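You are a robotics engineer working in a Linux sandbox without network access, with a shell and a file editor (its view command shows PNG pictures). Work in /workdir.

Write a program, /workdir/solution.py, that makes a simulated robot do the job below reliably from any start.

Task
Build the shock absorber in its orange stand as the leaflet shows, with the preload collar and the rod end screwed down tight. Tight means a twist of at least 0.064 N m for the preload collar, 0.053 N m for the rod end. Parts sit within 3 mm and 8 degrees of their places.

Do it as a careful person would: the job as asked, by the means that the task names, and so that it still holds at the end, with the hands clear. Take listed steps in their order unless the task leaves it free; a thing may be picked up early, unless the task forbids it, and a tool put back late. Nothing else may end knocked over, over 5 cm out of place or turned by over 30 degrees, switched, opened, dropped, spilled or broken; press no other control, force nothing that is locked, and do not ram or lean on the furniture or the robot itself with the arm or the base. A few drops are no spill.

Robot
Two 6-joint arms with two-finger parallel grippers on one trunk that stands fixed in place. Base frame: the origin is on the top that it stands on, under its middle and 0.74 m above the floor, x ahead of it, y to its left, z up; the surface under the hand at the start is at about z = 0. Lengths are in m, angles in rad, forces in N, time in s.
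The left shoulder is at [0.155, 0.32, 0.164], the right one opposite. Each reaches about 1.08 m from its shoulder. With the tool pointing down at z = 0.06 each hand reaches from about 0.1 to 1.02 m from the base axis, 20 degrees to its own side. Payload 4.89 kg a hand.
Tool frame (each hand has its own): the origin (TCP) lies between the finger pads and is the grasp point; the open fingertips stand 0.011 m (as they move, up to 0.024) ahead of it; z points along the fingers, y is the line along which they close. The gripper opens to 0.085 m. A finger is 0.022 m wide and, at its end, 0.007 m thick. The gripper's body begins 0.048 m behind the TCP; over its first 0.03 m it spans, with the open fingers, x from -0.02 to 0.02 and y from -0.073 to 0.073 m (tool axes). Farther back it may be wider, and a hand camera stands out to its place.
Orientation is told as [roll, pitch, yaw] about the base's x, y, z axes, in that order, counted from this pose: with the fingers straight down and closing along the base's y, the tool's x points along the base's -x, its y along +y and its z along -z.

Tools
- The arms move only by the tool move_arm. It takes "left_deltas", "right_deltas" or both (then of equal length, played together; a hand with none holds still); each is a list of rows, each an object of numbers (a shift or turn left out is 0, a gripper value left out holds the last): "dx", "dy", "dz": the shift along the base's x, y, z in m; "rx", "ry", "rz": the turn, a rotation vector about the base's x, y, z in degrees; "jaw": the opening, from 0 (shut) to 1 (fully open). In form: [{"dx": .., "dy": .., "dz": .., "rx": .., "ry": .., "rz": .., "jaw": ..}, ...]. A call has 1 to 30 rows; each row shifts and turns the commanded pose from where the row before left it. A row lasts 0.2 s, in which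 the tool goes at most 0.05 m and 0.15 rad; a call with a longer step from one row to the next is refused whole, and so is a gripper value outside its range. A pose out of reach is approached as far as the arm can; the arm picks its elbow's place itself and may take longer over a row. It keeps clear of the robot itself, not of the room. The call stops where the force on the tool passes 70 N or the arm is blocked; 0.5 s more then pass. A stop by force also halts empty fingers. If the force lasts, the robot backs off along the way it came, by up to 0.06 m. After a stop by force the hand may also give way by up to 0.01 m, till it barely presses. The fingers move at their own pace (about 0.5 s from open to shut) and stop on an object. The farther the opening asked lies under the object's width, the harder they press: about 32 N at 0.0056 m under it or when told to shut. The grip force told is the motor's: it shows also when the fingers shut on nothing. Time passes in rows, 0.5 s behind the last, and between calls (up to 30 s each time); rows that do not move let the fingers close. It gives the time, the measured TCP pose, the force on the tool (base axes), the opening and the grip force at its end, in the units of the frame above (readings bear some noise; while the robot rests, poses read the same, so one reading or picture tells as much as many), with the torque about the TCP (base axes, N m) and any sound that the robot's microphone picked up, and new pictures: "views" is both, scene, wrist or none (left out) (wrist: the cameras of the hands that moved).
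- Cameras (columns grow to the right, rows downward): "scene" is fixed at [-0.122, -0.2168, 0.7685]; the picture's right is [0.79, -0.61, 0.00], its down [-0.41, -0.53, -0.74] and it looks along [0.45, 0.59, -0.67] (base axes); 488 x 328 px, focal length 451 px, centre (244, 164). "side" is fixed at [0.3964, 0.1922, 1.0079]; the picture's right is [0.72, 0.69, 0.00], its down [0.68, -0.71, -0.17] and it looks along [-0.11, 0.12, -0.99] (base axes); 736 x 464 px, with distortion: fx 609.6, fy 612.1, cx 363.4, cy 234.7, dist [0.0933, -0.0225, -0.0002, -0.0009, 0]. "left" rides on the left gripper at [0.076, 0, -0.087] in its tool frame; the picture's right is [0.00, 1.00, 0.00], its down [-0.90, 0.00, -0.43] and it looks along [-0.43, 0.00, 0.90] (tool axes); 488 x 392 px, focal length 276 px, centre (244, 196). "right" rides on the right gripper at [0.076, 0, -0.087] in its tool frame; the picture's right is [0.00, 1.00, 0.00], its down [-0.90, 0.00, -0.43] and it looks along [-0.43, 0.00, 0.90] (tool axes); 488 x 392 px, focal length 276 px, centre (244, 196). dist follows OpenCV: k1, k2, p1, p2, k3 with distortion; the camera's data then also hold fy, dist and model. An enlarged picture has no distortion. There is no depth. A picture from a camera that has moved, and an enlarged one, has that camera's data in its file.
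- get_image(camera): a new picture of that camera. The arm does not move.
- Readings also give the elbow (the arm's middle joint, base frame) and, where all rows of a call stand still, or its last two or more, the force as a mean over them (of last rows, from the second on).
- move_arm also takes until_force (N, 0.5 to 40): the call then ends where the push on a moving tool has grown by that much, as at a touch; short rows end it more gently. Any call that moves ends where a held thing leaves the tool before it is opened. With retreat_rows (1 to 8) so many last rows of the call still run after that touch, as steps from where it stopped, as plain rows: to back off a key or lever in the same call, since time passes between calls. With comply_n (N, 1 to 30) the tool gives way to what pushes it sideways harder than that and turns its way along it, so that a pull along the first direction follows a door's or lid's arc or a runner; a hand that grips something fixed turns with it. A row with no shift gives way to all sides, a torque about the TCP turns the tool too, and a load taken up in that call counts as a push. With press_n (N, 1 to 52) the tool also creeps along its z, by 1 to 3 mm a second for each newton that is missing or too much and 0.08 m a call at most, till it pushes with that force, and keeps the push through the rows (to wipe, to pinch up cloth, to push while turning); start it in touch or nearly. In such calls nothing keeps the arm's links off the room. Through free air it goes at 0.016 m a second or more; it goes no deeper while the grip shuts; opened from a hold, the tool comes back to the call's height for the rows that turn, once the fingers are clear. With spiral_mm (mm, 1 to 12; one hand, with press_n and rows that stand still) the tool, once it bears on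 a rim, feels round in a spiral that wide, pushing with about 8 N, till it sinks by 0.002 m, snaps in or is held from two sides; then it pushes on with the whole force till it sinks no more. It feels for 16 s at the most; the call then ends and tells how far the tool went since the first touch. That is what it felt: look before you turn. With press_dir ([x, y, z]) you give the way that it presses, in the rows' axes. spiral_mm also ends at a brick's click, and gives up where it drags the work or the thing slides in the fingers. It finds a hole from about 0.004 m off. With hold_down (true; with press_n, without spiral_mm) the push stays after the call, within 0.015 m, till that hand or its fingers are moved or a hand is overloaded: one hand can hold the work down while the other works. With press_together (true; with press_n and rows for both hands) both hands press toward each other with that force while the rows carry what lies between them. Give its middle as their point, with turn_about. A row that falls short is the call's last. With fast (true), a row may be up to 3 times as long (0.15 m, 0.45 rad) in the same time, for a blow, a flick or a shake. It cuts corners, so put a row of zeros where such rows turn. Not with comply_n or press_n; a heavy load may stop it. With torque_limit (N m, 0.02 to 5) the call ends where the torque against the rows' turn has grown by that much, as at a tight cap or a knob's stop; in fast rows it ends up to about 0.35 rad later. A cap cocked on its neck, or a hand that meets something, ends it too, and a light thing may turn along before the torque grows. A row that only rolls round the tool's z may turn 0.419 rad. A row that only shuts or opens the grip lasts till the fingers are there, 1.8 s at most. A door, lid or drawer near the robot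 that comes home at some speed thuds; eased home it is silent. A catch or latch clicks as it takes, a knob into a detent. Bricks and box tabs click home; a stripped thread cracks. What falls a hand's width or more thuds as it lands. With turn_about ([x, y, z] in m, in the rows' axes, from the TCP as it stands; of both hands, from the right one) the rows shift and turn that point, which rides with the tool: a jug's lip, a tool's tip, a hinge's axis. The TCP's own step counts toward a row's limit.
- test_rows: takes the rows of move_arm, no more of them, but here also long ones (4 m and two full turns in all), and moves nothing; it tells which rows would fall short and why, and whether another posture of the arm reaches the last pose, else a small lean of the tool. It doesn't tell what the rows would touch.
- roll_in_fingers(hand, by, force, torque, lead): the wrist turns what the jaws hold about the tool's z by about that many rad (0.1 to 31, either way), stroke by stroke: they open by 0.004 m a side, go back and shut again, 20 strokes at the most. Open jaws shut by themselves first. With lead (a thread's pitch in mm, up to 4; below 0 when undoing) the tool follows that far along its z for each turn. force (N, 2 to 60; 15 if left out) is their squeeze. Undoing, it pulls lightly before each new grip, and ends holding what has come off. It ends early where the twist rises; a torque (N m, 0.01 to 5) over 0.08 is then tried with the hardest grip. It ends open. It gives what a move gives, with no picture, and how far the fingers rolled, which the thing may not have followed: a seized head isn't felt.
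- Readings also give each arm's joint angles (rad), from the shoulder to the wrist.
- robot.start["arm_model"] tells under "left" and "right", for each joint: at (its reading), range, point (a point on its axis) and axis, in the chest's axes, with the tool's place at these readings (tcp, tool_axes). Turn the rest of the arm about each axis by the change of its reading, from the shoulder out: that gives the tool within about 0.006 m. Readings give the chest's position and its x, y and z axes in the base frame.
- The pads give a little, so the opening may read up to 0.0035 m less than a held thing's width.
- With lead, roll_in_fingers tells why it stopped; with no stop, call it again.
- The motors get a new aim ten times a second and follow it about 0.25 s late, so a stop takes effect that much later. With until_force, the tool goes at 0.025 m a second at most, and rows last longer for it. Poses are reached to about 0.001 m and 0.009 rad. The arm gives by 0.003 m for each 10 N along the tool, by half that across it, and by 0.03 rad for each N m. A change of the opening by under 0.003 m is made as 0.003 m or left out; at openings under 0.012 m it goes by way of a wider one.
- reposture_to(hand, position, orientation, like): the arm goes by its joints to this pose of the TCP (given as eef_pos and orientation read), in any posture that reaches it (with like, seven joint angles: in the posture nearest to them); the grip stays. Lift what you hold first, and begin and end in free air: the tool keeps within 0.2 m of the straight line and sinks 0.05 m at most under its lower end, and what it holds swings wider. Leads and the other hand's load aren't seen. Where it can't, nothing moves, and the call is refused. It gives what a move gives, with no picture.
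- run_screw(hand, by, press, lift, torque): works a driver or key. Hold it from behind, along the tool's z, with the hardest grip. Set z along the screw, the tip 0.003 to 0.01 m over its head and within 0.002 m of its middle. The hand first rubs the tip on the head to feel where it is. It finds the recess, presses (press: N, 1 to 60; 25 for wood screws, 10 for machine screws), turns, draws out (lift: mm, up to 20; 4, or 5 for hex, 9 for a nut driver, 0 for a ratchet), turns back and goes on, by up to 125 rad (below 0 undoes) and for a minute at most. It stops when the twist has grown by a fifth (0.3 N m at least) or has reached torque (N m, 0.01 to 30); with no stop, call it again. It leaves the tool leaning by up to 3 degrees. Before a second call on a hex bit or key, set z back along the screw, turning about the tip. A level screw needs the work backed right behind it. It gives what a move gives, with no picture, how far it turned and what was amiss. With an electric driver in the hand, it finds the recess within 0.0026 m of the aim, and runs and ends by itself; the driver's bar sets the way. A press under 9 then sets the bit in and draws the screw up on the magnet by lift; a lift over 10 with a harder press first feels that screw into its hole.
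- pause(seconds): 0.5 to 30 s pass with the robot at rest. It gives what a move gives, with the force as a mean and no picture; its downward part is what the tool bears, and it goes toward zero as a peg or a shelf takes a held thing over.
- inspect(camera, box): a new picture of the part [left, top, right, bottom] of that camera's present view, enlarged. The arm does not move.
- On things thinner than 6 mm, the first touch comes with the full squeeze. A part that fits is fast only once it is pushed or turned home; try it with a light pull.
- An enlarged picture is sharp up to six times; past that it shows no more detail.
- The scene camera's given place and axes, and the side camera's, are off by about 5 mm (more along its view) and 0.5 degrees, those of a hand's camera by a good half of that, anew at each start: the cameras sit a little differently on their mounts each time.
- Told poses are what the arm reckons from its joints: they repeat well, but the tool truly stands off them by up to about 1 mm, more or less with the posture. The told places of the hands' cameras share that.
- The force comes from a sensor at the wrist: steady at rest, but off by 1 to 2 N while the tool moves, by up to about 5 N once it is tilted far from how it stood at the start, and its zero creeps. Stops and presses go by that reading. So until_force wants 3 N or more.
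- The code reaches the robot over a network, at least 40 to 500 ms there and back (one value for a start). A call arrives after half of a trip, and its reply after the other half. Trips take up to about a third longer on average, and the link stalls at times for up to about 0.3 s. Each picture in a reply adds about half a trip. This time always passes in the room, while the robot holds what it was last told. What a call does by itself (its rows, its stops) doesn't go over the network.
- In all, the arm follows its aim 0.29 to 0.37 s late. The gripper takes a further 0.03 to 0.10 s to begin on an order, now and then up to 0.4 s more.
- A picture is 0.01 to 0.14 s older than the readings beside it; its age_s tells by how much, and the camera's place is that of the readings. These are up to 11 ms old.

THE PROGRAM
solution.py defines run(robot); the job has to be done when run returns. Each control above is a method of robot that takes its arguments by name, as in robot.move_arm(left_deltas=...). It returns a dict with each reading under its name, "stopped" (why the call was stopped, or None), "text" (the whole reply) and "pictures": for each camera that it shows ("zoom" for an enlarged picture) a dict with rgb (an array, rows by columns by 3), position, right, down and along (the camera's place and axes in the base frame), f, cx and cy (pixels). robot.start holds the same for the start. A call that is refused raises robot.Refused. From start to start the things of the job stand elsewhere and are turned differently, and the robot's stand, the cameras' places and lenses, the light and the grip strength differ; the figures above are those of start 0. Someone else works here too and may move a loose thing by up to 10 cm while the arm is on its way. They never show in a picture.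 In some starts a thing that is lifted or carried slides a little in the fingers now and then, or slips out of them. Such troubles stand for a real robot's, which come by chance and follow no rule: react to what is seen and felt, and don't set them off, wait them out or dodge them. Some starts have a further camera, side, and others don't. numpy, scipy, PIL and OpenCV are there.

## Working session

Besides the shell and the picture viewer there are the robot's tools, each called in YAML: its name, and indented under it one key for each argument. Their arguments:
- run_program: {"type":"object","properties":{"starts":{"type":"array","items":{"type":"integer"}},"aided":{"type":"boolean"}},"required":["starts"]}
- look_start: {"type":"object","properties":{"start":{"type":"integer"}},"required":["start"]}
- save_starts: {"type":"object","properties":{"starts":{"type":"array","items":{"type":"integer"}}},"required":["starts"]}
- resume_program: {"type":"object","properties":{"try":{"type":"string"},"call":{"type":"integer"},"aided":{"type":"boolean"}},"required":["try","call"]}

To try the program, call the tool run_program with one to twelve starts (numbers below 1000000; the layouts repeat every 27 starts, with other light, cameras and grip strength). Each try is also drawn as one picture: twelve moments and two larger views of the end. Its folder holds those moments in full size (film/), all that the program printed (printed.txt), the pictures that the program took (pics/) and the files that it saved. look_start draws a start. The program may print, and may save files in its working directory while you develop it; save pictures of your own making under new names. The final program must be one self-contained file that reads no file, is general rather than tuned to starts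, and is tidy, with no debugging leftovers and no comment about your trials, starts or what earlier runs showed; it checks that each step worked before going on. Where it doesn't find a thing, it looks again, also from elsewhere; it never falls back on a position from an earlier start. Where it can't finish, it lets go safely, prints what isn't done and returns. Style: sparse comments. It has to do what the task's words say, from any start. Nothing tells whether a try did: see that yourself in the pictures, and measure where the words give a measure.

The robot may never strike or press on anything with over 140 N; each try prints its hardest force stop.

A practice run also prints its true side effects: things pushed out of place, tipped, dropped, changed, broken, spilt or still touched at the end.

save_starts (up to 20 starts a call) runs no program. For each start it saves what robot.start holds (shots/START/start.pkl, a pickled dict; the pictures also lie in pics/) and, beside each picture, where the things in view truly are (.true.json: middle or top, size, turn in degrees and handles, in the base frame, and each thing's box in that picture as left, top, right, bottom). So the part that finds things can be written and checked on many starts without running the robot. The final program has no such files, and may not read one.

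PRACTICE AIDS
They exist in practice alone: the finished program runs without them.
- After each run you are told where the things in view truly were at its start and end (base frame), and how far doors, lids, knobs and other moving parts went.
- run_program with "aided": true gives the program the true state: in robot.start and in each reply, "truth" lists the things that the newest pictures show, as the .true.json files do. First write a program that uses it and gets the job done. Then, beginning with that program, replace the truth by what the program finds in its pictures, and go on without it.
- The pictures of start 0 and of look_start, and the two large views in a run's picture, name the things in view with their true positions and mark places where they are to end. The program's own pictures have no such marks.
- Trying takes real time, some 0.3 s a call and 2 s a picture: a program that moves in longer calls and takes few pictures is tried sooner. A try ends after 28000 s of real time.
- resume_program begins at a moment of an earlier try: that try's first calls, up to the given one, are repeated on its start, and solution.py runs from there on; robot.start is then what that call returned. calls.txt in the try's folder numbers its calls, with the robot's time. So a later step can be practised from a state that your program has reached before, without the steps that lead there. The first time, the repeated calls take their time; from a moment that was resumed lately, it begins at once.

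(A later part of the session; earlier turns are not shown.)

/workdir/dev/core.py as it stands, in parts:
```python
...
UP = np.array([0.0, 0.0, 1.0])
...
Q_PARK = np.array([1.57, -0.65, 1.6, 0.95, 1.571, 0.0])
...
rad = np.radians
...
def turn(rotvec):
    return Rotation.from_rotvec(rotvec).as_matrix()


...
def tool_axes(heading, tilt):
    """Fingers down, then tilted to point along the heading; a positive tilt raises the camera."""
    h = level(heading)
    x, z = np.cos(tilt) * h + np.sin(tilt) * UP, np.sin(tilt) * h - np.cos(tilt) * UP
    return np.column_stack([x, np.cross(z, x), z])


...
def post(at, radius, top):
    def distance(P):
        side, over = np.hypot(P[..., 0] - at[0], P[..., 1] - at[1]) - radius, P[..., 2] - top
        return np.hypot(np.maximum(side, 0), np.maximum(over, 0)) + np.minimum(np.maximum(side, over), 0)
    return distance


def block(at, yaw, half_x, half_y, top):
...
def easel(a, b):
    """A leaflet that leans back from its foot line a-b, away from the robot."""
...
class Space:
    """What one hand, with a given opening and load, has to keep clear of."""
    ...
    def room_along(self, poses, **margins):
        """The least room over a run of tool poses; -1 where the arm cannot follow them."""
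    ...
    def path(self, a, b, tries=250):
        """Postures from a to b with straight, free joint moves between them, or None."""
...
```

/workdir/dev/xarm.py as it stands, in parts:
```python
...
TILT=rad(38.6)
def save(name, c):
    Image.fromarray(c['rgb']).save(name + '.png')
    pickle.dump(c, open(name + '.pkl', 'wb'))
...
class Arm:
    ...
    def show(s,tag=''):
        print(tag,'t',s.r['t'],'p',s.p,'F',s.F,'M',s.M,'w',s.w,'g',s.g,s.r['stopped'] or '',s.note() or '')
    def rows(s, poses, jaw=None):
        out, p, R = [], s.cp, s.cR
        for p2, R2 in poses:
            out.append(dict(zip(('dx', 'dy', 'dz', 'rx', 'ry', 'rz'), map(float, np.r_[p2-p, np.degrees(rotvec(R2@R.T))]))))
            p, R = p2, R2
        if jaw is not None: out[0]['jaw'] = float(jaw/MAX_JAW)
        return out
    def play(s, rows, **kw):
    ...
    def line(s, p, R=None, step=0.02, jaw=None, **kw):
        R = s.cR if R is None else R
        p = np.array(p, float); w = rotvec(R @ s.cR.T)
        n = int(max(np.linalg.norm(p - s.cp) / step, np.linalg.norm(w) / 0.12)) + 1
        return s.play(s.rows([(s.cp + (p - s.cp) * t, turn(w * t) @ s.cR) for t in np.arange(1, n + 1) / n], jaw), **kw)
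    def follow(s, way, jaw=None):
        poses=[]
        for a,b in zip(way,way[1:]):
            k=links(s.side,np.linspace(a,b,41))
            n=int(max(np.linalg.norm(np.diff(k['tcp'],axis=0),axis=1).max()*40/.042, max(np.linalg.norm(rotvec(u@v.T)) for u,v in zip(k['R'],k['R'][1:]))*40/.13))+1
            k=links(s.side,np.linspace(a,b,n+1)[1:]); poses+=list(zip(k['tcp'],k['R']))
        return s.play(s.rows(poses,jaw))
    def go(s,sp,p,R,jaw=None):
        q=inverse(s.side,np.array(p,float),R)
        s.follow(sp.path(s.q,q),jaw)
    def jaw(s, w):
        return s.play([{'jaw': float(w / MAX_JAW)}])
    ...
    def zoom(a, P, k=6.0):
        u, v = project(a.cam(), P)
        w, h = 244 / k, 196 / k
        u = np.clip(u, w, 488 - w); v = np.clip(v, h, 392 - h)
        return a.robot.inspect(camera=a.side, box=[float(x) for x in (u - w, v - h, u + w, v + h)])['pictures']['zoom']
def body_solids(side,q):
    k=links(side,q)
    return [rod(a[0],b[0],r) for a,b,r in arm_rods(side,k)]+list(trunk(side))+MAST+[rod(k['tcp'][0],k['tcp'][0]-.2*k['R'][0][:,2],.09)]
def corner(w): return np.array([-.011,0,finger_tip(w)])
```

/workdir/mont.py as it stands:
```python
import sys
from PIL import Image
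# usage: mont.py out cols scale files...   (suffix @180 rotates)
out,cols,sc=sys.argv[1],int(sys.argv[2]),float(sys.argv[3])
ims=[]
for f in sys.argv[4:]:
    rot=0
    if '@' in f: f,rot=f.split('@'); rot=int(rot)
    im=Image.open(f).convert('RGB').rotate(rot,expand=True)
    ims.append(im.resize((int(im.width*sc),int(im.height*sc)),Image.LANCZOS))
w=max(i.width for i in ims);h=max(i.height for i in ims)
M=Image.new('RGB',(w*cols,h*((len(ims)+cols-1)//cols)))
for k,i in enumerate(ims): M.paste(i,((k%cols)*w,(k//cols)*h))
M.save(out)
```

```bash
cd /workdir; ls runs runs/005_start18 start0/pics; head -60 summ.txt; cat dev/e3.py; python3 -c "
import json;print(json.dumps(json.load(open('shots/0/pics/000_scene.true.json')),indent=0)[:2500])"
```

```text
runs:
003_start0
004_start18
005_start18
006_start18
007_start18
008_start18

runs/005_start18:
bump_s_6.pkl
bump_s_6.png
bumpstop_t_6.pkl
bumpstop_t_6.png
calls.txt
collar_s_6.pkl
collar_s_6.png
coupler_s.pkl
coupler_s.png
coupler_s_6.pkl
coupler_s_6.png
film
film.png
long_s_5.pkl
long_s_5.png
longspring_t_6.pkl
longspring_t_6.png
peg_s_5.pkl
peg_s_5.png
pegstand_t_6.pkl
pegstand_t_6.png
pics
preloadcollar_t_6.pkl
preloadcollar_t_6.png
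printed.txt
rodend_s.pkl
rodend_s.png
short_s_6.pkl
short_s_6.png
shortspring_t_6.pkl
shortspring_t_6.png
solution.py
springcoupler_t_6.pkl
springcoupler_t_6.png
stand_a_1.8.pkl
stand_a_1.8.png
stand_t_3.pkl
stand_t_3.png
stand_t_6.pkl
stand_t_6.png
stand_z125.pkl
stand_z125.png
stand_z30.pkl
stand_z30.png
stand_z55.pkl
stand_z55.png
stand_z90.pkl
stand_z90.png

start0/pics:
000_left.json
000_left.png
000_right.json
000_right.png
000_scene.json
000_scene.png
000_side.json
000_side.png
== 0 ['scene', 'right', 'left', 'side'] [0.4322, 0.5884, 0.2948] [0.3829, 0.0641, 0.3296] [0.0, 0.0, 0.0] [0.0001, -0.0, 0.1642]
   bearing rack     [0.205, -0.13, 0.009] [0.122, 0.08, 0.017] -90.0 0 [0.0, 0.017]
   bump stop        [0.159, 0.261, 0.007] [0.013, 0.013, 0.013] -45.0 0 [0.0, 0.013]
   gearbox cover    [0.325, -0.128, 0.016] [0.144, 0.058, 0.033] -87.0 0 [0.0, 0.033]
   leaflet          [0.545, 0.451, 0.133] [0.42, 0.193, 0.265] -84.0 0 [0.0, 0.265]
   long spring      [0.368, 0.243, 0.023] [0.027, 0.027, 0.046] 59.0 0 [0.0, 0.046]
   peg stand        [0.31, 0.13, 0.009] [0.04, 0.04, 0.017] -90.0 0 [0.0, 0.017]
   preload collar   [0.2, 0.343, 0.006] [0.03, 0.03, 0.012] -35.0 0 [0.0, 0.013]
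   rod end          [0.389, 0.289, 0.005] [0.012, 0.01, 0.027] 120.0 95 [-0.002, 0.011]
   shock body       [0.25, 0.32, 0.075] [0.024, 0.024, 0.121] -90.0 0 [0.014, 0.135]
   short spring     [0.317, 0.192, 0.009] [0.027, 0.027, 0.018] -175.0 0 [0.0, 0.018]
   spring coupler   [0.089, 0.308, 0.007] [0.028, 0.028, 0.013] 67.0 0 [0.0, 0.013]
   spring seat      [0.329, 0.316, 0.006] [0.028, 0.028, 0.012] -58.0 0 [0.0, 0.012]
== 1 ['scene', 'right', 'left', 'side'] [0.4668, 0.5078, 0.365] [0.3848, 0.0532, 0.2961] [0.0, 0.0, 0.0] [-0.0, 0.0, 0.1641]
   bearing rack     [0.205, -0.18, 0.009] [0.122, 0.08, 0.017] -90.0 0 [0.0, 0.017]
   bump stop        [0.094, 0.249, 0.007] [0.013, 0.013, 0.013] -74.0 0 [0.0, 0.013]
   gearbox cover    [0.325, -0.178, 0.016] [0.144, 0.058, 0.033] -87.0 0 [0.0, 0.033]
   leaflet          [0.53, 0.405, 0.133] [0.42, 0.193, 0.265] -89.0 0 [0.0, 0.265]
   long spring      [0.376, 0.332, 0.023] [0.027, 0.027, 0.046] 156.0 0 [0.0, 0.046]
   peg stand        [0.31, 0.08, 0.009] [0.04, 0.04, 0.017] -90.0 0 [0.0, 0.017]
   preload collar   [0.245, 0.111, 0.006] [0.03, 0.03, 0.012] 142.0 0 [0.0, 0.013]
   rod end          [0.306, 0.353, 0.005] [0.012, 0.01, 0.027] 64.0 95 [-0.002, 0.011]
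   shock body       [0.25, 0.27, 0.075] [0.024, 0.024, 0.121] -90.0 0 [0.014, 0.135]
   short spring     [0.204, 0.198, 0.009] [0.027, 0.027, 0.018] -9.0 0 [0.0, 0.018]
   spring coupler   [0.191, 0.343, 0.007] [0.028, 0.028, 0.013] 35.0 0 [0.0, 0.013]
   spring seat      [0.172, 0.046, 0.006] [0.028, 0.028, 0.012] -1.0 0 [0.0, 0.012]
== 2 ['scene', 'right', 'left', 'side'] [0.5537, -0.0894, 0.29] [0.4515, -0.5789, 0.2998] [0.0, 0.0, 0.0] [0.0001, -0.0, 0.1639]
   bearing rack     [0.255, -0.58, 0.009] [0.122, 0.08, 0.017] -90.0 0 [0.0, 0.017]
   bump stop        [0.243, -0.208, 0.007] [0.013, 0.013, 0.013] 27.0 0 [0.0, 0.013]
   gearbox cover    [0.375, -0.578, 0.016] [0.144, 0.058, 0.033] -87.0 0 [0.0, 0.033]
   leaflet          [0.595, -0.08, 0.133] [0.42, 0.193, 0.265] -98.0 0 [0.0, 0.265]
   leaflet          [0.619, -0.82, 0.133] [0.42, 0.193, 0.265] -90.0 0 [0.0, 0.265]
   long spring      [0.261, 0.084, 0.023] [0.027, 0.027, 0.046] 160.0 0 [0.0, 0.046]
   peg stand        [0.36, -0.32, 0.009] [0.04, 0.04, 0.017] -90.0 0 [0.0, 0.017]
   preload collar   [0.358, -0.157, 0.006] [0.03, 0.03, 0.012] -23.0 0 [0.0, 0.013]
   rod end          [0.306, -0.282, 0.005] [0.012, 0.01, 0.027] -32.0 95 [-0.002, 0.011]
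   shock body       [0.3, -0.13, 0.075] [0.024, 0.024, 0.121] -90.0 0 [0.014, 0.135]
   short spring     [0.412, -0.295, 0.009] [0.027, 0.027, 0.018] -180.0 0 [0.0, 0.018]
   spring coupler   [0.21, -0.1, 0.007] [0.028, 0.028, 0.013] 160.0 0 [0.0, 0.013]
   spring seat      [0.094, -0.065, 0.006] [0.028, 0.028, 0.012] 105.0 0 [0.0, 0.012]
== 3 ['scene', 'right', 'left', 'side'] [0.2787, 0.7595, 0.3755] [0.467, 0.0871, 0.3318] [0.0, 0.002, -0.002] [0.0, -0.0, 0.1638]
   bump stop        [0.271, 0.219, 0.007] [0.013, 0.013, 0.013] 48.0 0 [0.0, 0.013]
   gearbox cover    [0.375, -0.178, 0.016] [0.144, 0.058, 0.033] -87.0 0 [0.0, 0.033]
   long spring      [0.186, 0.126, 0.023] [0.027, 0.027, 0.046] -132.0 0 [0.0, 0.046]
   peg stand        [0.36, 0.08, 0.009] [0.04, 0.04, 0.017] -90.0 0 [0.0, 0.017]
   preload collar   [0.297, 0.474, 0.006] [0.03, 0.03, 0.012] -66.0 0 [0.0, 0.013]
   rod end          [0.256, 0.35, 0.005] [0.012, 0.01, 0.027] 48.0 95 [-0.002, 0.011]
   shock body       [0.3, 0.27, 0.075] [0.024, 0.024, 0.121] -90.0 0 [0.014, 0.135]
   short spring     [0.374, 0.23, 0.009] [0.027, 0.027, 0.018] -121.0 0 [0.0, 0.018]
   spring coupler   [0.452, 0.263, 0.007] [0.028, 0.028, 0.013] 108.0 0 [0.0, 0.013]
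   spring seat      [0.415, 0.083, 0.006] [0.028, 0.028, 0.012] 102.0 0 [0.0, 0.012]
== 4 ['scene', 'right', 'left', 'side'] [0.5599, 0.0338, 0.3402] [0.5752, -0.4531, 0.3921] [0.0, 0.0, 0.0] [-0.0, 0.0, 0.1641]
   bump stop        [0.32, 0.027, 0.007] [0.013, 0.013, 0.013] 12.0 0 [0.0, 0.013]
   gearbox cover    [0.375, -0.478, 0.016] [0.144, 0.058, 0.033] -87.0 0 [0.0, 0.033]
   leaflet          [0.619, -0.72, 0.133] [0.42, 0.193, 0.265] -90.0 0 [0.0, 0.265]
   leaflet          [0.627, 0.112, 0.133] [0.42, 0.193, 0.265] -90.0 0 [0.0, 0.265]
   long spring      [0.454, -0.064, 0.023] [0.027, 0.027, 0.046] 18.0 0 [0.0, 0.046]
   preload collar   [0.23, -0.006, 0.006] [0.03, 0.03, 0.012] 78.0 0 [0.0, 0.013]
   rod end          [0.214, -0.117, 0.005] [0.012, 0.01, 0.027] -66.0 95 [-0.002, 0.011]
   shock body       [0.3, -0.03, 0.075] [0.024, 0.024, 0.121] -90.0 0 [0.014, 0.135]
def run(robot):
    L,Rr=Arm(robot,'left'),Arm(robot,'right')
    T={t['name']:np.array(t['centre'])*[1,1,0] for t in robot.start['truth']}
    S=np.array([.3,-.13,0])
    sol=[block(S,0,.031,.038,.007),block(S,0,.02,.02,.037),post(S,.012,.092),post(S,.002,.135),easel(np.array([.51,-.17,0]),np.array([.53,.26,0])),easel(np.array([.52,-.6,0]),np.array([.52,-1.1,0])),block(S+[1.4,0,0],0,1,3,.2),post(T['long spring'],.014,.046)]
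    sp=Space('right',.085,sol,body_solids('left',L.q))
    Rr.follow(sp.path(Rr.q,Q_PARK)); Rr.show('parked'); print(Rr.q)
    sp=Space('left',.04,sol,body_solids('right',Rr.q))
    R=tool_axes(rad(-110),TILT)
    p=np.array([.28,.1,.02])-R@corner(.03)
    L.go(sp,p+[0,0,.03],R,jaw=.03); L.show('hover'); print(p+[0,0,.03], np.degrees(rotvec(L.R@R.T)))
    for d in ({},{},{'dx':.0001},{'dx':.0001},{'dx':.0002},{'dx':.0005},{'dx':-.0005},{'dy':.0003},{'rz':.1},{'rz':.1},{},{}):
        L.play([d]); print(d,L.p,L.r['left_orientation'],L.q,L.r['t'])
    L.line(p,R); L.show('low')
    L.line(p-[0,0,.025],R,step=.001,until_force=3); L.show('touch'); print('corner',L.p+L.R@corner(L.w))
    for i in range(3): L.play([{},{}]); L.show('rest')
    for i in range(4): L.play([{'dz':-.0003},{},{}]); L.show('press')
    for i in range(8): L.play([{'dz':.0003},{},{}]); L.show('ease')
    L.line(p+[0,0,.03],R)
    for h in range(-180,180,15):
        R=tool_axes(rad(h),TILT); p=T['preload collar']+[0,0,.001]-R@corner(.03)
        print(h,sp.room_along([(p+z*UP,R) for z in (0,.01,.02,.03,.05)],tips=.001,hand=.003,floor=-.01),sp.room_along([(S+[0,0,z]-R@corner(.03),R) for z in (.04,.06,.09,.12,.15)],tips=.001,hand=.003,floor=-.01))
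{
"time_s": 0.0,
"things": [
{
"name": "short spring",
"centre": [
0.317,
0.192,
0.009
],
"size": [
0.027,
0.027,
0.018
],
"yaw": -175.0,
"tilt": 0,
"foot_top_z": [
0.0,
0.018
],
"box": [
288,
236,
302,
251
]
},
{
"name": "spring coupler",
"centre": [
0.089,
0.308,
0.007
],
"size": [
0.028,
0.028,
0.013
],
"yaw": 67.0,
"tilt": 0,
"foot_top_z": [
0.0,
0.013
],
"box": [
166,
256,
180,
269
]
},
{
"name": "bump stop",
"centre": [
0.159,
0.261,
0.007
],
"size": [
0.013,
0.013,
0.013
],
"yaw": -45.0,
"tilt": 0,
"foot_top_z": [
0.0,
0.013
],
"box": [
212,
257,
218,
265
]
},
{
"name": "long spring",
"centre": [
0.368,
0.243,
0.023
],
"size": [
0.027,
0.027,
0.046
],
"yaw": 59.0,
"tilt": 0,
"foot_top_z": [
0.0,
0.046
],
"box": [
291,
202,
304,
224
]
},
{
"name": "spring seat",
"centre": [
0.329,
0.316,
0.006
],
"size": [
0.028,
0.028,
0.012
],
"yaw": -58.0,
"tilt": 0,
"foot_top_z": [
0.0,
0.012
],
"box": [
256,
202,
269,
213
]
},
{
"name": "preload collar",
"centre": [
0.2,
0.343,
0.006
],
"size": [
0.03,
0.03,
0.012
],
"yaw": -35.0,
"tilt": 0,
"foot_top_z": [
0.0,
0.013
],
"box": [
202,
224,
216,
234
]
},
{
"name": "rod end",
"centre": [
0.389,
0.289,
0.005
],
"size": [
0.012,
0.01,
0.027
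],
"yaw": 120.0,
"tilt": 95,
"foot_top_z": [
-0.002,
0.011
],
"box": [
286,
198,
293,
208
]
},
{
"name": "leaflet",
"centre": [
0.545,
0.451,
0.133
],
"size": [
0.42,
0.193,
0.265
],
"yaw": -84.0,
"tilt": 0,
"foot_top_z": [
0.0,
0.265
],
"box": [
215,
18,
388,
201
]
},
{
"name": "peg stand",
"centre": [
0.31,
0.13,
0.009
],
"size": [
0.04,
0.04,
0.017
],
"yaw": -90.0,
"tilt": 0,
"foot_top_z": [
0.0,
0.017
],
"box": [
300,
255,
326,
278
]
},
{
"name": "gearbox cover",
"centre": [
0.325,
-0.128,
0.016
],
"size": [
0.144,
0.058,
0.033
],
"yaw": -87.0,
"tilt": 0,
"foot_top_z": [
0.0,
0.033
],
"box": [
391,
321,
413,
328
]
},
{
"name": "skate bearing",
"centre": [
0.226,
-0.088,
0.017
],
"size": [
0.022,
0.022,
0.007
],
"yaw": -90.0,
"tilt": 0,
"foot_top_z": [
0.013,
0.02
]
},
{
"name": "shock body",
"centre": [
0.25,
0.32,
0.075
],
"size": [
0.024,
0.024,
0.121
],
"yaw": -90.0,
"tilt": 0,
"foot_top_z": [
0.014,
0.135
],
"box": [
228,
180,
239,
217
]
},
{
"name": "skate bearing",
"centre": [
0.226,
-0.13,
0.017
],
"size": [
0.022,
0.022,
0.007
],
"yaw": -90.0,
"tilt": 0,
"foot_top_z": [
0.013,
0.02
]
},
{
"name": "skate bearing",
"centre": [
0.184,
-0.088,
0.017
],
"size": [
0.022,
0.022,
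0.007
],
"yaw": -90.0,
"tilt": 0,
"foot_top_z": [
0.013,
0.02
]
},
{
"name": "skate bearing",
"ce
```

View /workdir/start0/pics/000_side.png

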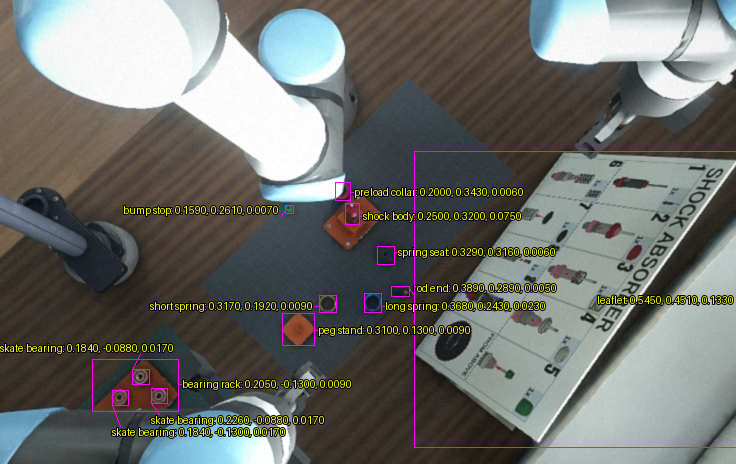

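```bash
cd /workdir; R=runs/005_start18; python3 mont.py m.png 4 0.8 $R/collar_s_6.png@180 $R/coupler_s_6.png@180 $R/bump_s_6.png@180 $R/short_s_6.png@180 $R/long_s_5.png@180 $R/rodend_s.png@180 $R/stand_a_1.8.png@180 $R/stand_z55.png@180 $R/preloadcollar_t_6.png $R/springcoupler_t_6.png $R/stand_t_6.png $R/stand_z125.png@180; ls runs/004_start18 runs/003_start0
```

```text
runs/003_start0:
a0.png
a1.png
a2.png
a3.png
a4.png
a5.png
b0.png
b1.png
b2.png
b3.png
b4.png
calls.txt
film
film.png
pics
printed.txt
solution.py

runs/004_start18:
calls.txt
film
film.png
h0.pkl
h0.png
h1.pkl
h1.png
h2.pkl
h2.png
h3.pkl
h3.png
h4.pkl
h4.png
h5.pkl
h5.png
h6.pkl
h6.png
h7.pkl
h7.png
l0.pkl
l0.png
l1.pkl
l1.png
pics
printed.txt
solution.py
```

View /workdir/m.png

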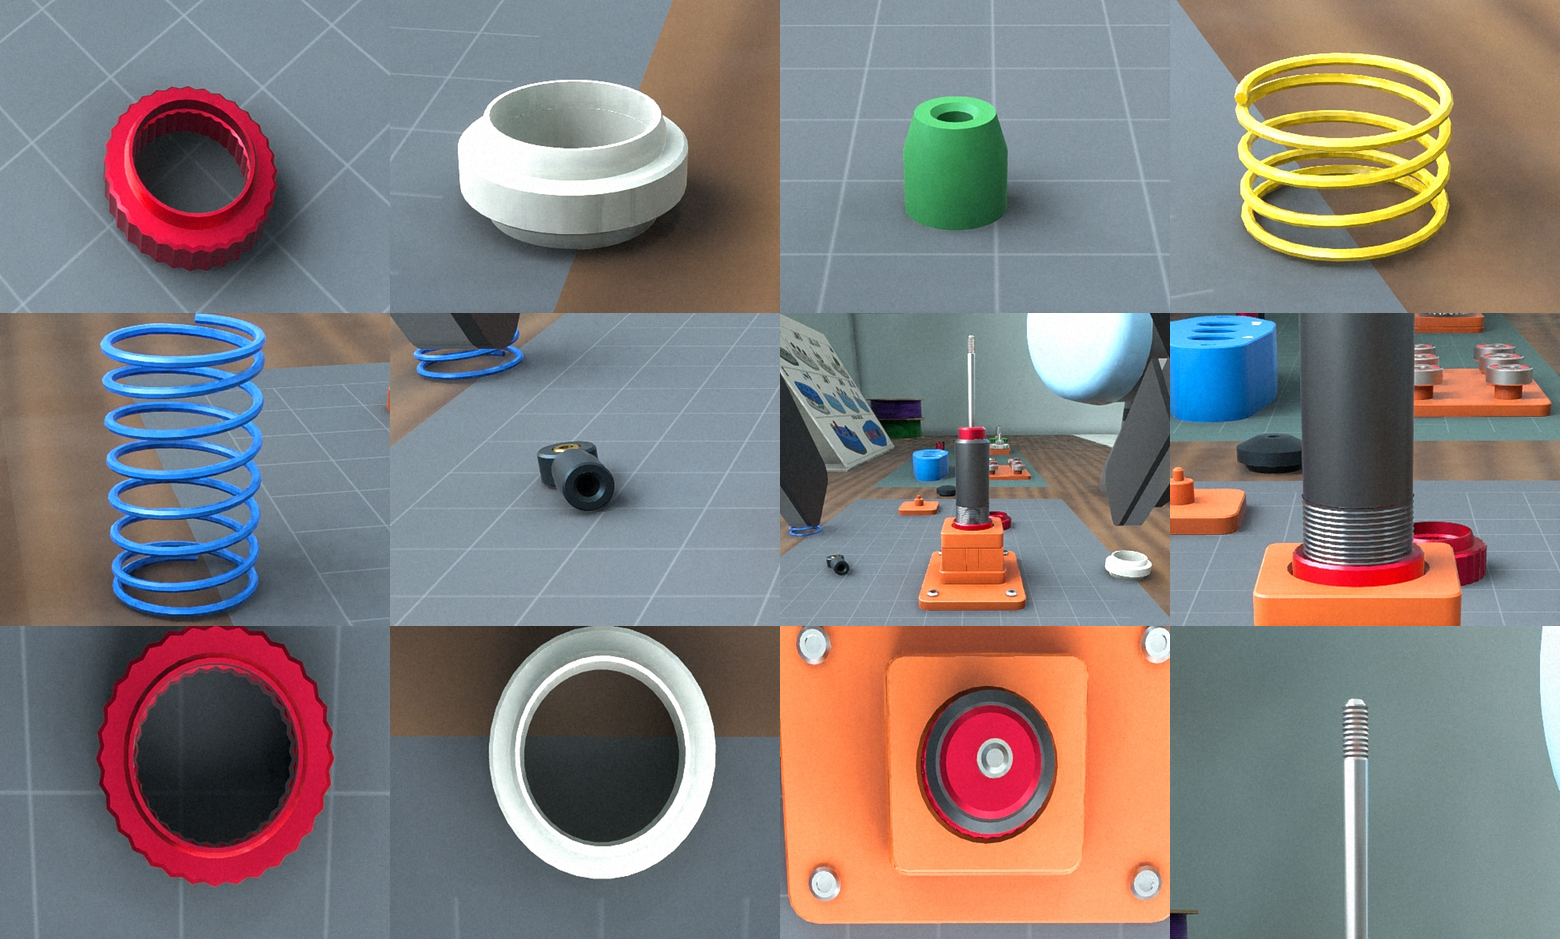

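```bash
cd /workdir; grep -A14 '== 18 ' summ.txt; grep -A14 '== 2 ' summ.txt | head -1; cat > dev/xw.py <<'EOF'
SZ={'short spring':(.0135,.018),'long spring':(.0135,.046),'preload collar':(.015,.0125),'spring coupler':(.014,.013),'bump stop':(.0065,.013),'spring seat':(.014,.012),'rod end':(.013,.012)}
S=np.array([.3,-.13,0])
def truth(r): return {t['name']:t for t in r.get('truth',[])}
def tshow(r,*names):
    for n,t in truth(r).items():
        if n in names: print('   truth',n,t['centre'],'yaw',t['yaw'],'tilt',t['tilt'],t['foot_top_z'])
def base_solids():
    return [block(S,0,.031,.038,.007),block(S,0,.02,.02,.037),post(S,.012,.092),post(S,.002,.135),easel(np.array([.51,-.17,0]),np.array([.53,.26,0])),easel(np.array([.52,-.6,0]),np.array([.52,-1.1,0])),block(S+[1.4,0,0],0,1,3,.2),block(S+[.06,-.19,0],0,.02,.02,.017)]
def swing(A,P,ang,step=.12,dz=0,**kw):
    n=int(abs(ang)/step)+1
    poses=[(P+turn(UP*ang*t)@(A.cp-P)+UP*dz*t,turn(UP*ang*t)@A.cR) for t in np.arange(1,n+1)/n]
    return A.play(A.rows(poses),**kw)
def heading(A): return np.arctan2(A.R[1,0],A.R[0,0])
EOF
cat > dev/e5.py <<'EOF'
def run(robot):
    L,Rr=Arm(robot,'left'),Arm(robot,'right')
    T={t['name']:np.array(t['centre'])*[1,1,0] for t in robot.start['truth']}
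    sol=base_solids()+[post(T[n],*SZ[n]) for n in SZ if n in T and n!='preload collar']
    sp=Space('right',.085,sol,body_solids('left',L.q))
    Rr.follow(sp.path(Rr.q,Q_PARK))
    sp=Space('left',.04,sol,body_solids('right',Rr.q))
    P=T['preload collar']
    o='';o2=''
    for h in range(-180,180,10):
        R=tool_axes(rad(h),TILT); p=P+[0,0,.001]-R@corner(.03)
        a=sp.room_along([(p+z*UP,R) for z in (0,.01,.02,.03,.05)],tips=.001,hand=.003,floor=-.01)
        b=sp.room_along([(S+[0,0,z]-R@corner(.03),R) for z in (.04,.06,.09,.12,.15)],tips=.001,hand=.003,floor=-.01)
        print(h,round(a,4),round(b,4))
    R=tool_axes(rad(-110),TILT)
    p=P+[0,0,.001]-R@corner(.03)
    L.go(sp,p+[0,0,.04],R,jaw=.04); L.show('hover')
    L.line(p+[0,0,.01]); L.line(p,step=.002,until_force=4); L.play([{},{}]); L.show('low')
    save('a_low',L.zoom(P,4))
    L.jaw(0.02); L.show('grip')
    held=L.R.T@(P-L.p); print('held',held)
    L.line(L.cp+[0,0,.03]); L.play([{},{}],views='wrist'); L.show('lift'); tshow(L.r,'preload collar'); print(L.p+L.R@held)
    save('a_held',L.zoom(L.p+L.R@held,6))
    L.line(L.cp+[0,0,.115])
    L.line(S+[0,0,.145]-R@held); L.play([{},{}],views='wrist'); L.show('over'); tshow(L.r,'preload collar'); print(L.p+L.R@held)
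    save('a_over',L.zoom(L.p+L.R@held,6))
    L.line(S+[0,0,.095]-R@held,step=.005,until_force=4); L.play([{},{}],views='wrist'); L.show('95'); tshow(L.r,'preload collar'); print(L.p+L.R@held)
    save('a_95',L.zoom(L.p+L.R@held,6))
    for z in (.085,.075,.06,.05,.045,.04):
        r=L.line(S+[0,0,z]-R@held,step=.002,until_force=4); L.show('down'); L.play([{},{}],views='wrist'); L.show(z); tshow(L.r,'preload collar'); print(L.p+L.R@held)
        if r['stopped']: break
    save('a_end',L.zoom(L.p+L.R@held,6))
EOF
cat > mk.sh <<'EOF'
#!/bin/bash
cd /workdir/dev; cat core.py xarm.py xw.py $1 > ../solution.py; python3 -m py_compile ../solution.py
EOF
chmod +x mk.sh; ./mk.sh e5.py
```

```text
== 18 ['scene', 'right', 'left', 'side'] [0.3873, -0.0219, 0.3786] [0.5195, -0.4819, 0.3625] [-0.002, 0.0, -0.003] [-0.0002, -0.0002, 0.1638]
   bump stop        [0.33, 0.047, 0.007] [0.013, 0.013, 0.013] -139.0 0 [0.0, 0.013]
   gearbox cover    [0.375, -0.578, 0.016] [0.144, 0.058, 0.033] -87.0 0 [0.0, 0.033]
   leaflet          [0.618, 0.044, 0.133] [0.42, 0.193, 0.265] -93.0 0 [0.0, 0.265]
   leaflet          [0.619, -0.82, 0.133] [0.42, 0.193, 0.265] -90.0 0 [0.0, 0.265]
   long spring      [0.451, -0.238, 0.023] [0.027, 0.027, 0.046] -110.0 0 [0.0, 0.046]
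   peg stand        [0.36, -0.32, 0.009] [0.04, 0.04, 0.017] -90.0 0 [0.0, 0.017]
   preload collar   [0.281, -0.256, 0.006] [0.03, 0.03, 0.012] 68.0 0 [0.0, 0.013]
   rod end          [0.393, -0.149, 0.005] [0.012, 0.01, 0.027] 29.0 95 [-0.002, 0.011]
   shock body       [0.3, -0.13, 0.075] [0.024, 0.024, 0.121] -90.0 0 [0.014, 0.135]
   short spring     [0.194, 0.008, 0.009] [0.027, 0.027, 0.018] 167.0 0 [0.0, 0.018]
   spring coupler   [0.198, -0.14, 0.007] [0.028, 0.028, 0.013] -76.0 0 [0.0, 0.013]
   spring seat      [0.335, -0.404, 0.006] [0.028, 0.028, 0.012] -38.0 0 [0.0, 0.012]
== 19 ['scene', 'right', 'left', 'side'] [0.4805, 0.6348, 0.3908] [0.3818, 0.0699, 0.3962] [0.002, 0.0, 0.0] [0.0001, -0.0001, 0.1641]
   bump stop        [0.363, -0.022, 0.007] [0.013, 0.013, 0.013] 153.0 0 [0.0, 0.013]
== 2 ['scene', 'right', 'left', 'side'] [0.5537, -0.0894, 0.29] [0.4515, -0.5789, 0.2998] [0.0, 0.0, 0.0] [0.0001, -0.0, 0.1639]
```

run_program:
  starts: [18]
  aided: true

```text
start 18: the program ran to its end; ended at 42 s after 30 calls; force stops 0; side effects: shock collar is still touched; picture: runs/009_start18/film.png
truly, at the start (base frame, m): short spring middle [0.194, 0.008, 0.009], turned 167.0 degrees; spring coupler middle [0.198, -0.14, 0.007], turned -76.0 degrees; bump stop middle [0.33, 0.047, 0.007], turned -139.0 degrees; long spring middle [0.451, -0.238, 0.023], turned -110.0 degrees; spring seat middle [0.335, -0.404, 0.006], turned -38.0 degrees; preload collar middle [0.281, -0.256, 0.006], turned 68.0 degrees; rod end middle [0.393, -0.149, 0.005], turned 29.0 degrees; shock body middle [0.3, -0.13, 0.075], turned -90.0 degrees; leaflet middle [0.618, 0.044, 0.133], turned -93.0 degrees; gearbox cover middle [0.375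, -0.578, 0.016], turned -87.0 degrees; peg stand middle [0.36, -0.32, 0.009], turned -90.0 degrees; skate bearing middle [0.276, -0.538, 0.017], turned -90.0 degrees; leaflet middle [0.619, -0.82, 0.133], turned -90.0 degrees
truly, at the end (base frame, m): short spring middle [0.194, 0.008, 0.009], turned 167.0 degrees; spring coupler middle [0.198, -0.14, 0.007], turned -76.0 degrees; bump stop middle [0.33, 0.047, 0.007], turned -139.0 degrees; long spring middle [0.451, -0.238, 0.023], turned -110.0 degrees; spring seat middle [0.335, -0.404, 0.006], turned -38.0 degrees; preload collar middle [0.3, -0.13, 0.051], turned 68.0 degrees; rod end middle [0.393, -0.149, 0.005], turned 29.0 degrees; shock body middle [0.3, -0.13, 0.075], turned -90.0 degrees; peg stand middle [0.36, -0.32, 0.009], turned -90.0 degrees; leaflet middle [0.618, 0.044, 0.133], turned -93.0 degrees; skate bearing middle [0.276, -0.538, 0.017], turned -90.0 degrees; skate bearing middle [0.234, -0.538, 0.017], turned -90.0 degrees
 0.3013 -0.125   0.171 ] F [ 0.4  -0.29 -1.71] M [-0.1   0.06 -0.06] w 0.03 g 19.9  
   truth preload collar [0.3, -0.13, 0.152] yaw 68.0 tilt 0 [0.145, 0.158]
[ 0.2996 -0.1305  0.1451]
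95 t 25.7 p [ 0.3017 -0.1249  0.1214] F [ 0.62 -0.44 -0.67] M [ 0.08  0.1  -0.1 ] w 0.03 g 20.1  
   truth preload collar [0.3, -0.13, 0.102] yaw 68.0 tilt 0 [0.096, 0.108]
[ 0.3    -0.1304  0.0955]
down t 27.5 p [ 0.3017 -0.1248  0.1113] F [ 0.6 -0.7 -0.5] M [ 0.09  0.08 -0.07] w 0.03 g 19.8  
0.085 t 28.6 p [ 0.3018 -0.1249  0.1114] F [ 0.58 -0.61 -0.68] M [ 0.07  0.07 -0.07] w 0.03 g 19.0  
   truth preload collar [0.3, -0.13, 0.092] yaw 68.0 tilt 0 [0.086, 0.098]
[ 0.3001 -0.1304  0.0855]
down t 30.5 p [ 0.3017 -0.1249  0.1007] F [ 1.  -0.1 -1.1] M [-0.03  0.13 -0.1 ] w 0.03 g 19.8  
0.075 t 31.6 p [ 0.3018 -0.125   0.1008] F [ 0.92 -0.24 -1.06] M [ 0.01  0.14 -0.12] w 0.03 g 19.4  
   truth preload collar [0.3, -0.13, 0.081] yaw 68.0 tilt 0 [0.075, 0.088]
[ 0.3001 -0.1305  0.0749]
down t 33.9 p [ 0.302  -0.1252  0.0861] F [ 0.3  0.8 -1.5] M [-0.16  0.09 -0.04] w 0.03 g 19.7  
0.06 t 34.9 p [ 0.302  -0.1252  0.0862] F [ 0.3   0.64 -1.25] M [-0.15  0.07 -0.02] w 0.03 g 19.1  
   truth preload collar [0.3, -0.131, 0.067] yaw 68.0 tilt 0 [0.061, 0.073]
[ 0.3003 -0.1307  0.0603]
down t 36.6 p [ 0.3017 -0.1248  0.0758] F [ 0.2 -0.6 -1.4] M [ 0.    0.05 -0.05] w 0.03 g 19.0  
0.05 t 37.6 p [ 0.3017 -0.1248  0.0759] F [ 0.26 -0.54 -1.28] M [-0.01  0.05 -0.04] w 0.03 g 19.1  
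   truth preload collar [0.3, -0.13, 0.056] yaw 68.0 tilt 0 [0.05, 0.063]
[ 0.3    -0.1303  0.05  ]
down t 39.0 p [ 0.3017 -0.125   0.0704] F [ 1.1  0.1 -1.5] M [-0.02  0.15 -0.11] w 0.03 g 19.8  
0.045 t 40.0 p [ 0.3017 -0.1251  0.0704] F [ 0.9   0.18 -1.44] M [ 0.02  0.14 -0.11] w 0.03 g 19.9  
   truth preload collar [0.3, -0.13, 0.051] yaw 68.0 tilt 0 [0.045, 0.057]
[ 0.3    -0.1306  0.0445]
down t 41.1 p [ 0.3018 -0.125   0.0701] F [ 0.9  0.6 -1. ] M [-0.1   0.12 -0.08] w 0.03 g 19.5 stopped in row 3 (left hand): the force on the tool changed by as much as was asked; the commanded pose now lies on the row's line, as far along as the tool got ["stopped in row 3 (left hand): the force on the tool changed by as much as was asked; the commanded pose now lies on the row's line, as far along as the tool got"]
0.04 t 42.3 p [ 0.3017 -0.125   0.0701] F [ 0.95  0.45 -0.95] M [-0.07  0.09 -0.06] w 0.03 g 19.9  
   truth preload collar [0.3, -0.13, 0.051] yaw 68.0 tilt 0 [0.044, 0.057]
[ 0.3    -0.1305  0.0442]
```

```bash
cd /workdir; R=runs/009_start18; head -48 $R/printed.txt; python3 mont.py m.png 3 1 $R/a_low.png@180 $R/a_held.png@180 $R/a_over.png@180 $R/a_95.png@180 $R/a_end.png@180; cat $R/calls.txt
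```

```text
-180 0.0058 0.0039
-170 0.0058 0.0038
-160 0.0058 0.0034
-150 0.0058 0.0032
-140 0.0058 0.0032
-130 0.0058 0.0032
-120 -0.0065 0.0032
-110 -0.0212 0.0034
-100 -0.0283 0.0038
-90 -0.0243 0.0039
-80 -0.0112 0.0038
-70 -1.0 0.0034
-60 -1.0 -1.0
-50 -1.0 -1.0
-40 0.0058 0.0032
-30 0.0058 0.0032
-20 0.0058 0.0034
-10 0.0058 0.0038
0 0.0058 0.0039
10 0.0058 0.0038
20 -0.0021 0.0034
30 -0.0161 0.0032
40 -0.0182 0.0032
50 -0.0076 0.0032
60 0.0058 0.0032
70 0.0058 0.0034
80 0.0058 0.0038
90 0.0058 0.0039
100 0.0058 0.0038
110 0.0058 0.0034
120 0.0058 0.0032
130 0.0058 0.0032
140 0.0058 0.0032
150 0.0058 0.0032
160 0.0058 0.0034
170 0.0058 0.0038
hover t 9.2 p [ 0.2828 -0.2508  0.0663] F [ 0.8 -0.4 -0.9] M [ 0.04  0.12 -0.1 ] w 0.04 g 0.1  
low t 13.1 p [ 0.2828 -0.2505  0.0259] F [ 0.59 -0.57 -1.57] M [-0.01  0.14 -0.11] w 0.04 g 0.1  
grip t 14.4 p [ 0.2827 -0.2505  0.0259] F [ 1.18 -0.61 -1.36] M [ 0.03  0.17 -0.14] w 0.03 g 19.4  
held [-0.0117 -0.0003  0.0238]
lift t 16.5 p [ 0.2826 -0.2507  0.0563] F [ 0.97  0.09 -1.26] M [-0.06  0.13 -0.1 ] w 0.03 g 19.6  
   truth preload collar [0.281, -0.256, 0.037] yaw 68.0 tilt 0 [0.031, 0.043]
[ 0.2809 -0.2562  0.0304]
over t 21.7 p [ 0.3013 -0.125   0.171 ] F [ 0.4  -0.29 -1.71] M [-0.1   0.06 -0.06] w 0.03 g 19.9  
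   truth preload collar [0.3, -0.13, 0.152] yaw 68.0 tilt 0 [0.145, 0.158]
[ 0.2996 -0.1305  0.1451]
95 t 25.7 p [ 0.3017 -0.1249  0.1214] F [ 0.62 -0.44 -0.67] M [ 0.08  0.1  -0.1 ] w 0.03 g 20.1  
   truth preload collar [0.3, -0.13, 0.102] yaw 68.0 tilt 0 [0.096, 0.108]
1 5.8 s move_arm
2 9.2 s move_arm
3 10.2 s move_arm
4 11.9 s move_arm
5 13.1 s move_arm
6 13.2 s inspect
7 14.4 s move_arm
8 15.4 s move_arm
9 16.5 s move_arm
10 16.6 s inspect
11 18.6 s move_arm
12 20.6 s move_arm
13 21.7 s move_arm
14 21.8 s inspect
15 24.6 s move_arm
16 25.7 s move_arm
17 25.8 s inspect
18 27.5 s move_arm
19 28.6 s move_arm
20 30.5 s move_arm
21 31.6 s move_arm
22 33.9 s move_arm
23 34.9 s move_arm
24 36.6 s move_arm
25 37.6 s move_arm
26 39.0 s move_arm
27 40.0 s move_arm
28 41.1 s move_arm
29 42.3 s move_arm
30 42.4 s inspect
```

View /workdir/m.png

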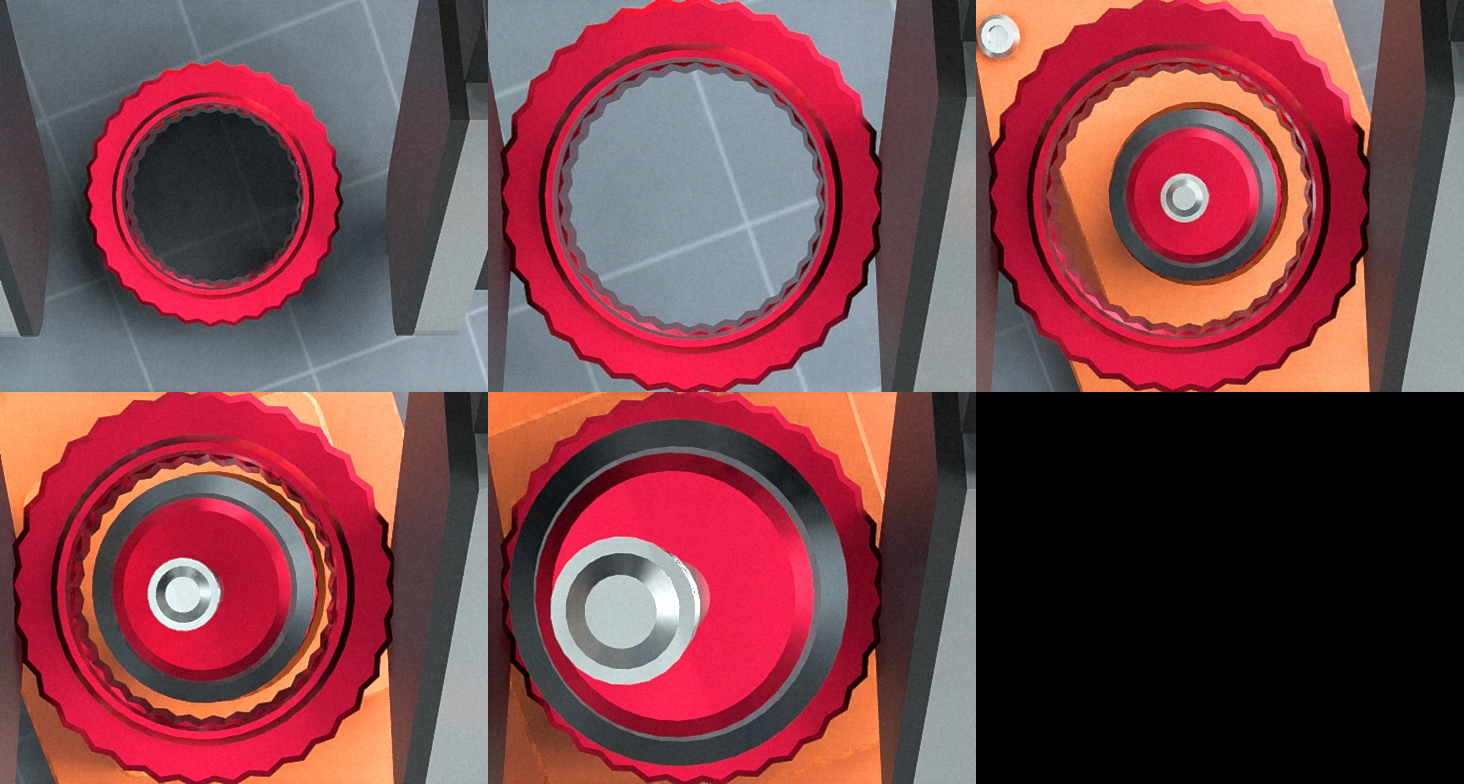

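```bash
cd /workdir; cat > dev/e6.py <<'EOF'
def run(robot):
    L=Arm(robot,'left')
    held=np.array([-0.0117,-0.0003,0.0238])
    def rep(tag):
        L.play([{},{},{},{}],views='wrist'); L.show(tag); tshow(L.r,'preload collar'); print('     at',L.p+L.R@held,'head',np.degrees(heading(L)),'Mz about axis',(L.M+np.cross(L.p-S,L.F))[2])
    rep('start')
    P=L.p+L.R@held
    L.line(L.cp+[0,0,-.0006]); rep('press')
    for i in range(10):
        swing(L,P,rad(-25),dz=-.001*25/360); L.show('sw'); rep(i)
    save('b',L.zoom(L.p+L.R@held,6))
EOF
./mk.sh e6.py
```

```text
(no output)
```

resume_program:
  try: "009_start18"
  call: 29
  aided: true

```text
start 18: the program ran to its end; ended at 76 s after 24 calls; force stops 0; side effects: shock collar is still touched; picture: runs/010_start18/film.png
truly, at the start (base frame, m): short spring middle [0.194, 0.008, 0.009], turned 167.0 degrees; spring coupler middle [0.198, -0.14, 0.007], turned -76.0 degrees; bump stop middle [0.33, 0.047, 0.007], turned -139.0 degrees; long spring middle [0.451, -0.238, 0.023], turned -110.0 degrees; spring seat middle [0.335, -0.404, 0.006], turned -38.0 degrees; preload collar middle [0.281, -0.256, 0.006], turned 68.0 degrees; rod end middle [0.393, -0.149, 0.005], turned 29.0 degrees; shock body middle [0.3, -0.13, 0.075], turned -90.0 degrees; leaflet middle [0.618, 0.044, 0.133], turned -93.0 degrees; gearbox cover middle [0.375, -0.578, 0.016], turned -87.0 degrees; peg stand middle [0.36, -0.32, 0.009], turned -90.0 degrees; skate bearing middle [0.276, -0.538, 0.017], turned -90.0 degrees; leaflet middle [0.619, -0.82, 0.133], turned -90.0 degrees
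truly, at the end (base frame, m): short spring middle [0.194, 0.008, 0.009], turned 167.0 degrees; spring coupler middle [0.198, -0.14, 0.007], turned -76.0 degrees; bump stop middle [0.33, 0.047, 0.007], turned -139.0 degrees; long spring middle [0.451, -0.238, 0.023], turned -110.0 degrees; spring seat middle [0.335, -0.404, 0.006], turned -38.0 degrees; preload collar middle [0.301, -0.13, 0.05], turned 177.0 degrees; rod end middle [0.393, -0.149, 0.005], turned 29.0 degrees; shock body middle [0.301, -0.13, 0.075], turned -91.0 degrees; peg stand middle [0.36, -0.32, 0.009], turned -90.0 degrees; leaflet middle [0.618, 0.044, 0.133], turned -93.0 degrees; skate bearing middle [0.276, -0.538, 0.017], turned -90.0 degrees; skate bearing middle [0.234, -0.538, 0.017], turned -90.0 degrees
  -0.133   0.0701] F [-3.4 -1.9 -0.2] M [-0.05  0.16  0.  ] w 0.03 g 19.9  
3 t 58.0 p [ 0.3051 -0.1329  0.0701] F [-3.57 -1.92  0.1 ] M [-0.06  0.15  0.  ] w 0.03 g 20.0  
   truth preload collar [0.3, -0.13, 0.05] yaw -33.0 tilt 1 [0.044, 0.057]
     at [ 0.2999 -0.1303  0.0442] head 149.5759410785533 Mz about axis -0.020144999999999934
sw t 59.5 p [ 0.3033 -0.135   0.0701] F [-4.7 -2.2 -0.6] M [-0.1   0.18  0.03] w 0.03 g 19.8  
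4 t 61.0 p [ 0.3033 -0.135   0.0701] F [-4.64 -2.48 -0.69] M [-0.1   0.17  0.03] w 0.03 g 19.8  
   truth preload collar [0.3, -0.13, 0.05] yaw -58.0 tilt 1 [0.044, 0.057]
     at [ 0.2997 -0.1305  0.0442] head 124.70957276987556 Mz about axis -0.0013840000000000796
sw t 62.5 p [ 0.3007 -0.136   0.0696] F [-4.3 -2.5 -1.1] M [-0.07  0.23  0.07] w 0.03 g 19.4  
5 t 63.9 p [ 0.3007 -0.136   0.0696] F [-4.32 -2.38 -1.11] M [-0.07  0.25  0.07] w 0.03 g 20.3  
   truth preload collar [0.3, -0.13, 0.05] yaw -83.0 tilt 0 [0.044, 0.057]
     at [ 0.2993 -0.1304  0.0437] head 99.72861290217165 Mz about axis 0.042413999999999896
sw t 65.4 p [ 0.2985 -0.1359  0.0698] F [-3.6 -1.3 -0.9] M [-0.09  0.1  -0.01] w 0.03 g 19.8  
6 t 66.9 p [ 0.2985 -0.1358  0.0698] F [-3.63 -1.19 -0.87] M [-0.07  0.14  0.03] w 0.03 g 19.6  
   truth preload collar [0.3, -0.13, 0.05] yaw -108.0 tilt 1 [0.044, 0.057]
     at [ 0.2995 -0.1301  0.0439] head 74.6903572549547 Mz about axis 0.010731000000000004
sw t 68.4 p [ 0.2962 -0.1346  0.0695] F [-3.1  1.1  1. ] M [-0.09  0.32  0.1 ] w 0.03 g 19.6  
7 t 69.8 p [ 0.296  -0.1345  0.0695] F [-0.56  0.83  0.38] M [-0.04  0.19  0.09] w 0.03 g 19.6  
   truth preload collar [0.301, -0.13, 0.05] yaw -133.0 tilt 1 [0.044, 0.057]
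     at [ 0.2996 -0.1299  0.0436] head 50.11046784384239 Mz about axis 0.08415999999999998
sw t 71.3 p [ 0.2948 -0.1328  0.0697] F [ 0.7  0.8 -0.1] M [-0.06  0.17  0.03] w 0.03 g 19.4  
8 t 72.8 p [ 0.2948 -0.1328  0.0697] F [0.99 0.44 0.34] M [-0.06  0.13  0.03] w 0.03 g 19.6  
   truth preload collar [0.301, -0.13, 0.05] yaw -158.0 tilt 1 [0.044, 0.057]
     at [ 0.2999 -0.1301  0.0438] head 25.01491641711232 Mz about axis 0.030484000000000004
sw t 74.3 p [ 0.2942 -0.1302  0.0696] F [1.1 1.1 0.2] M [-0.02  0.23 -0.01] w 0.03 g 19.7  
9 t 75.7 p [ 0.2942 -0.1302  0.0695] F [1.38 0.71 0.3 ] M [-0.03  0.24 -0.01] w 0.03 g 19.8  
   truth preload collar [0.301, -0.13, 0.05] yaw 177.0 tilt 1 [0.044, 0.057]
     at [ 0.2999 -0.13    0.0436] head -0.03395654940842936 Mz about axis -0.013841999999999972
```

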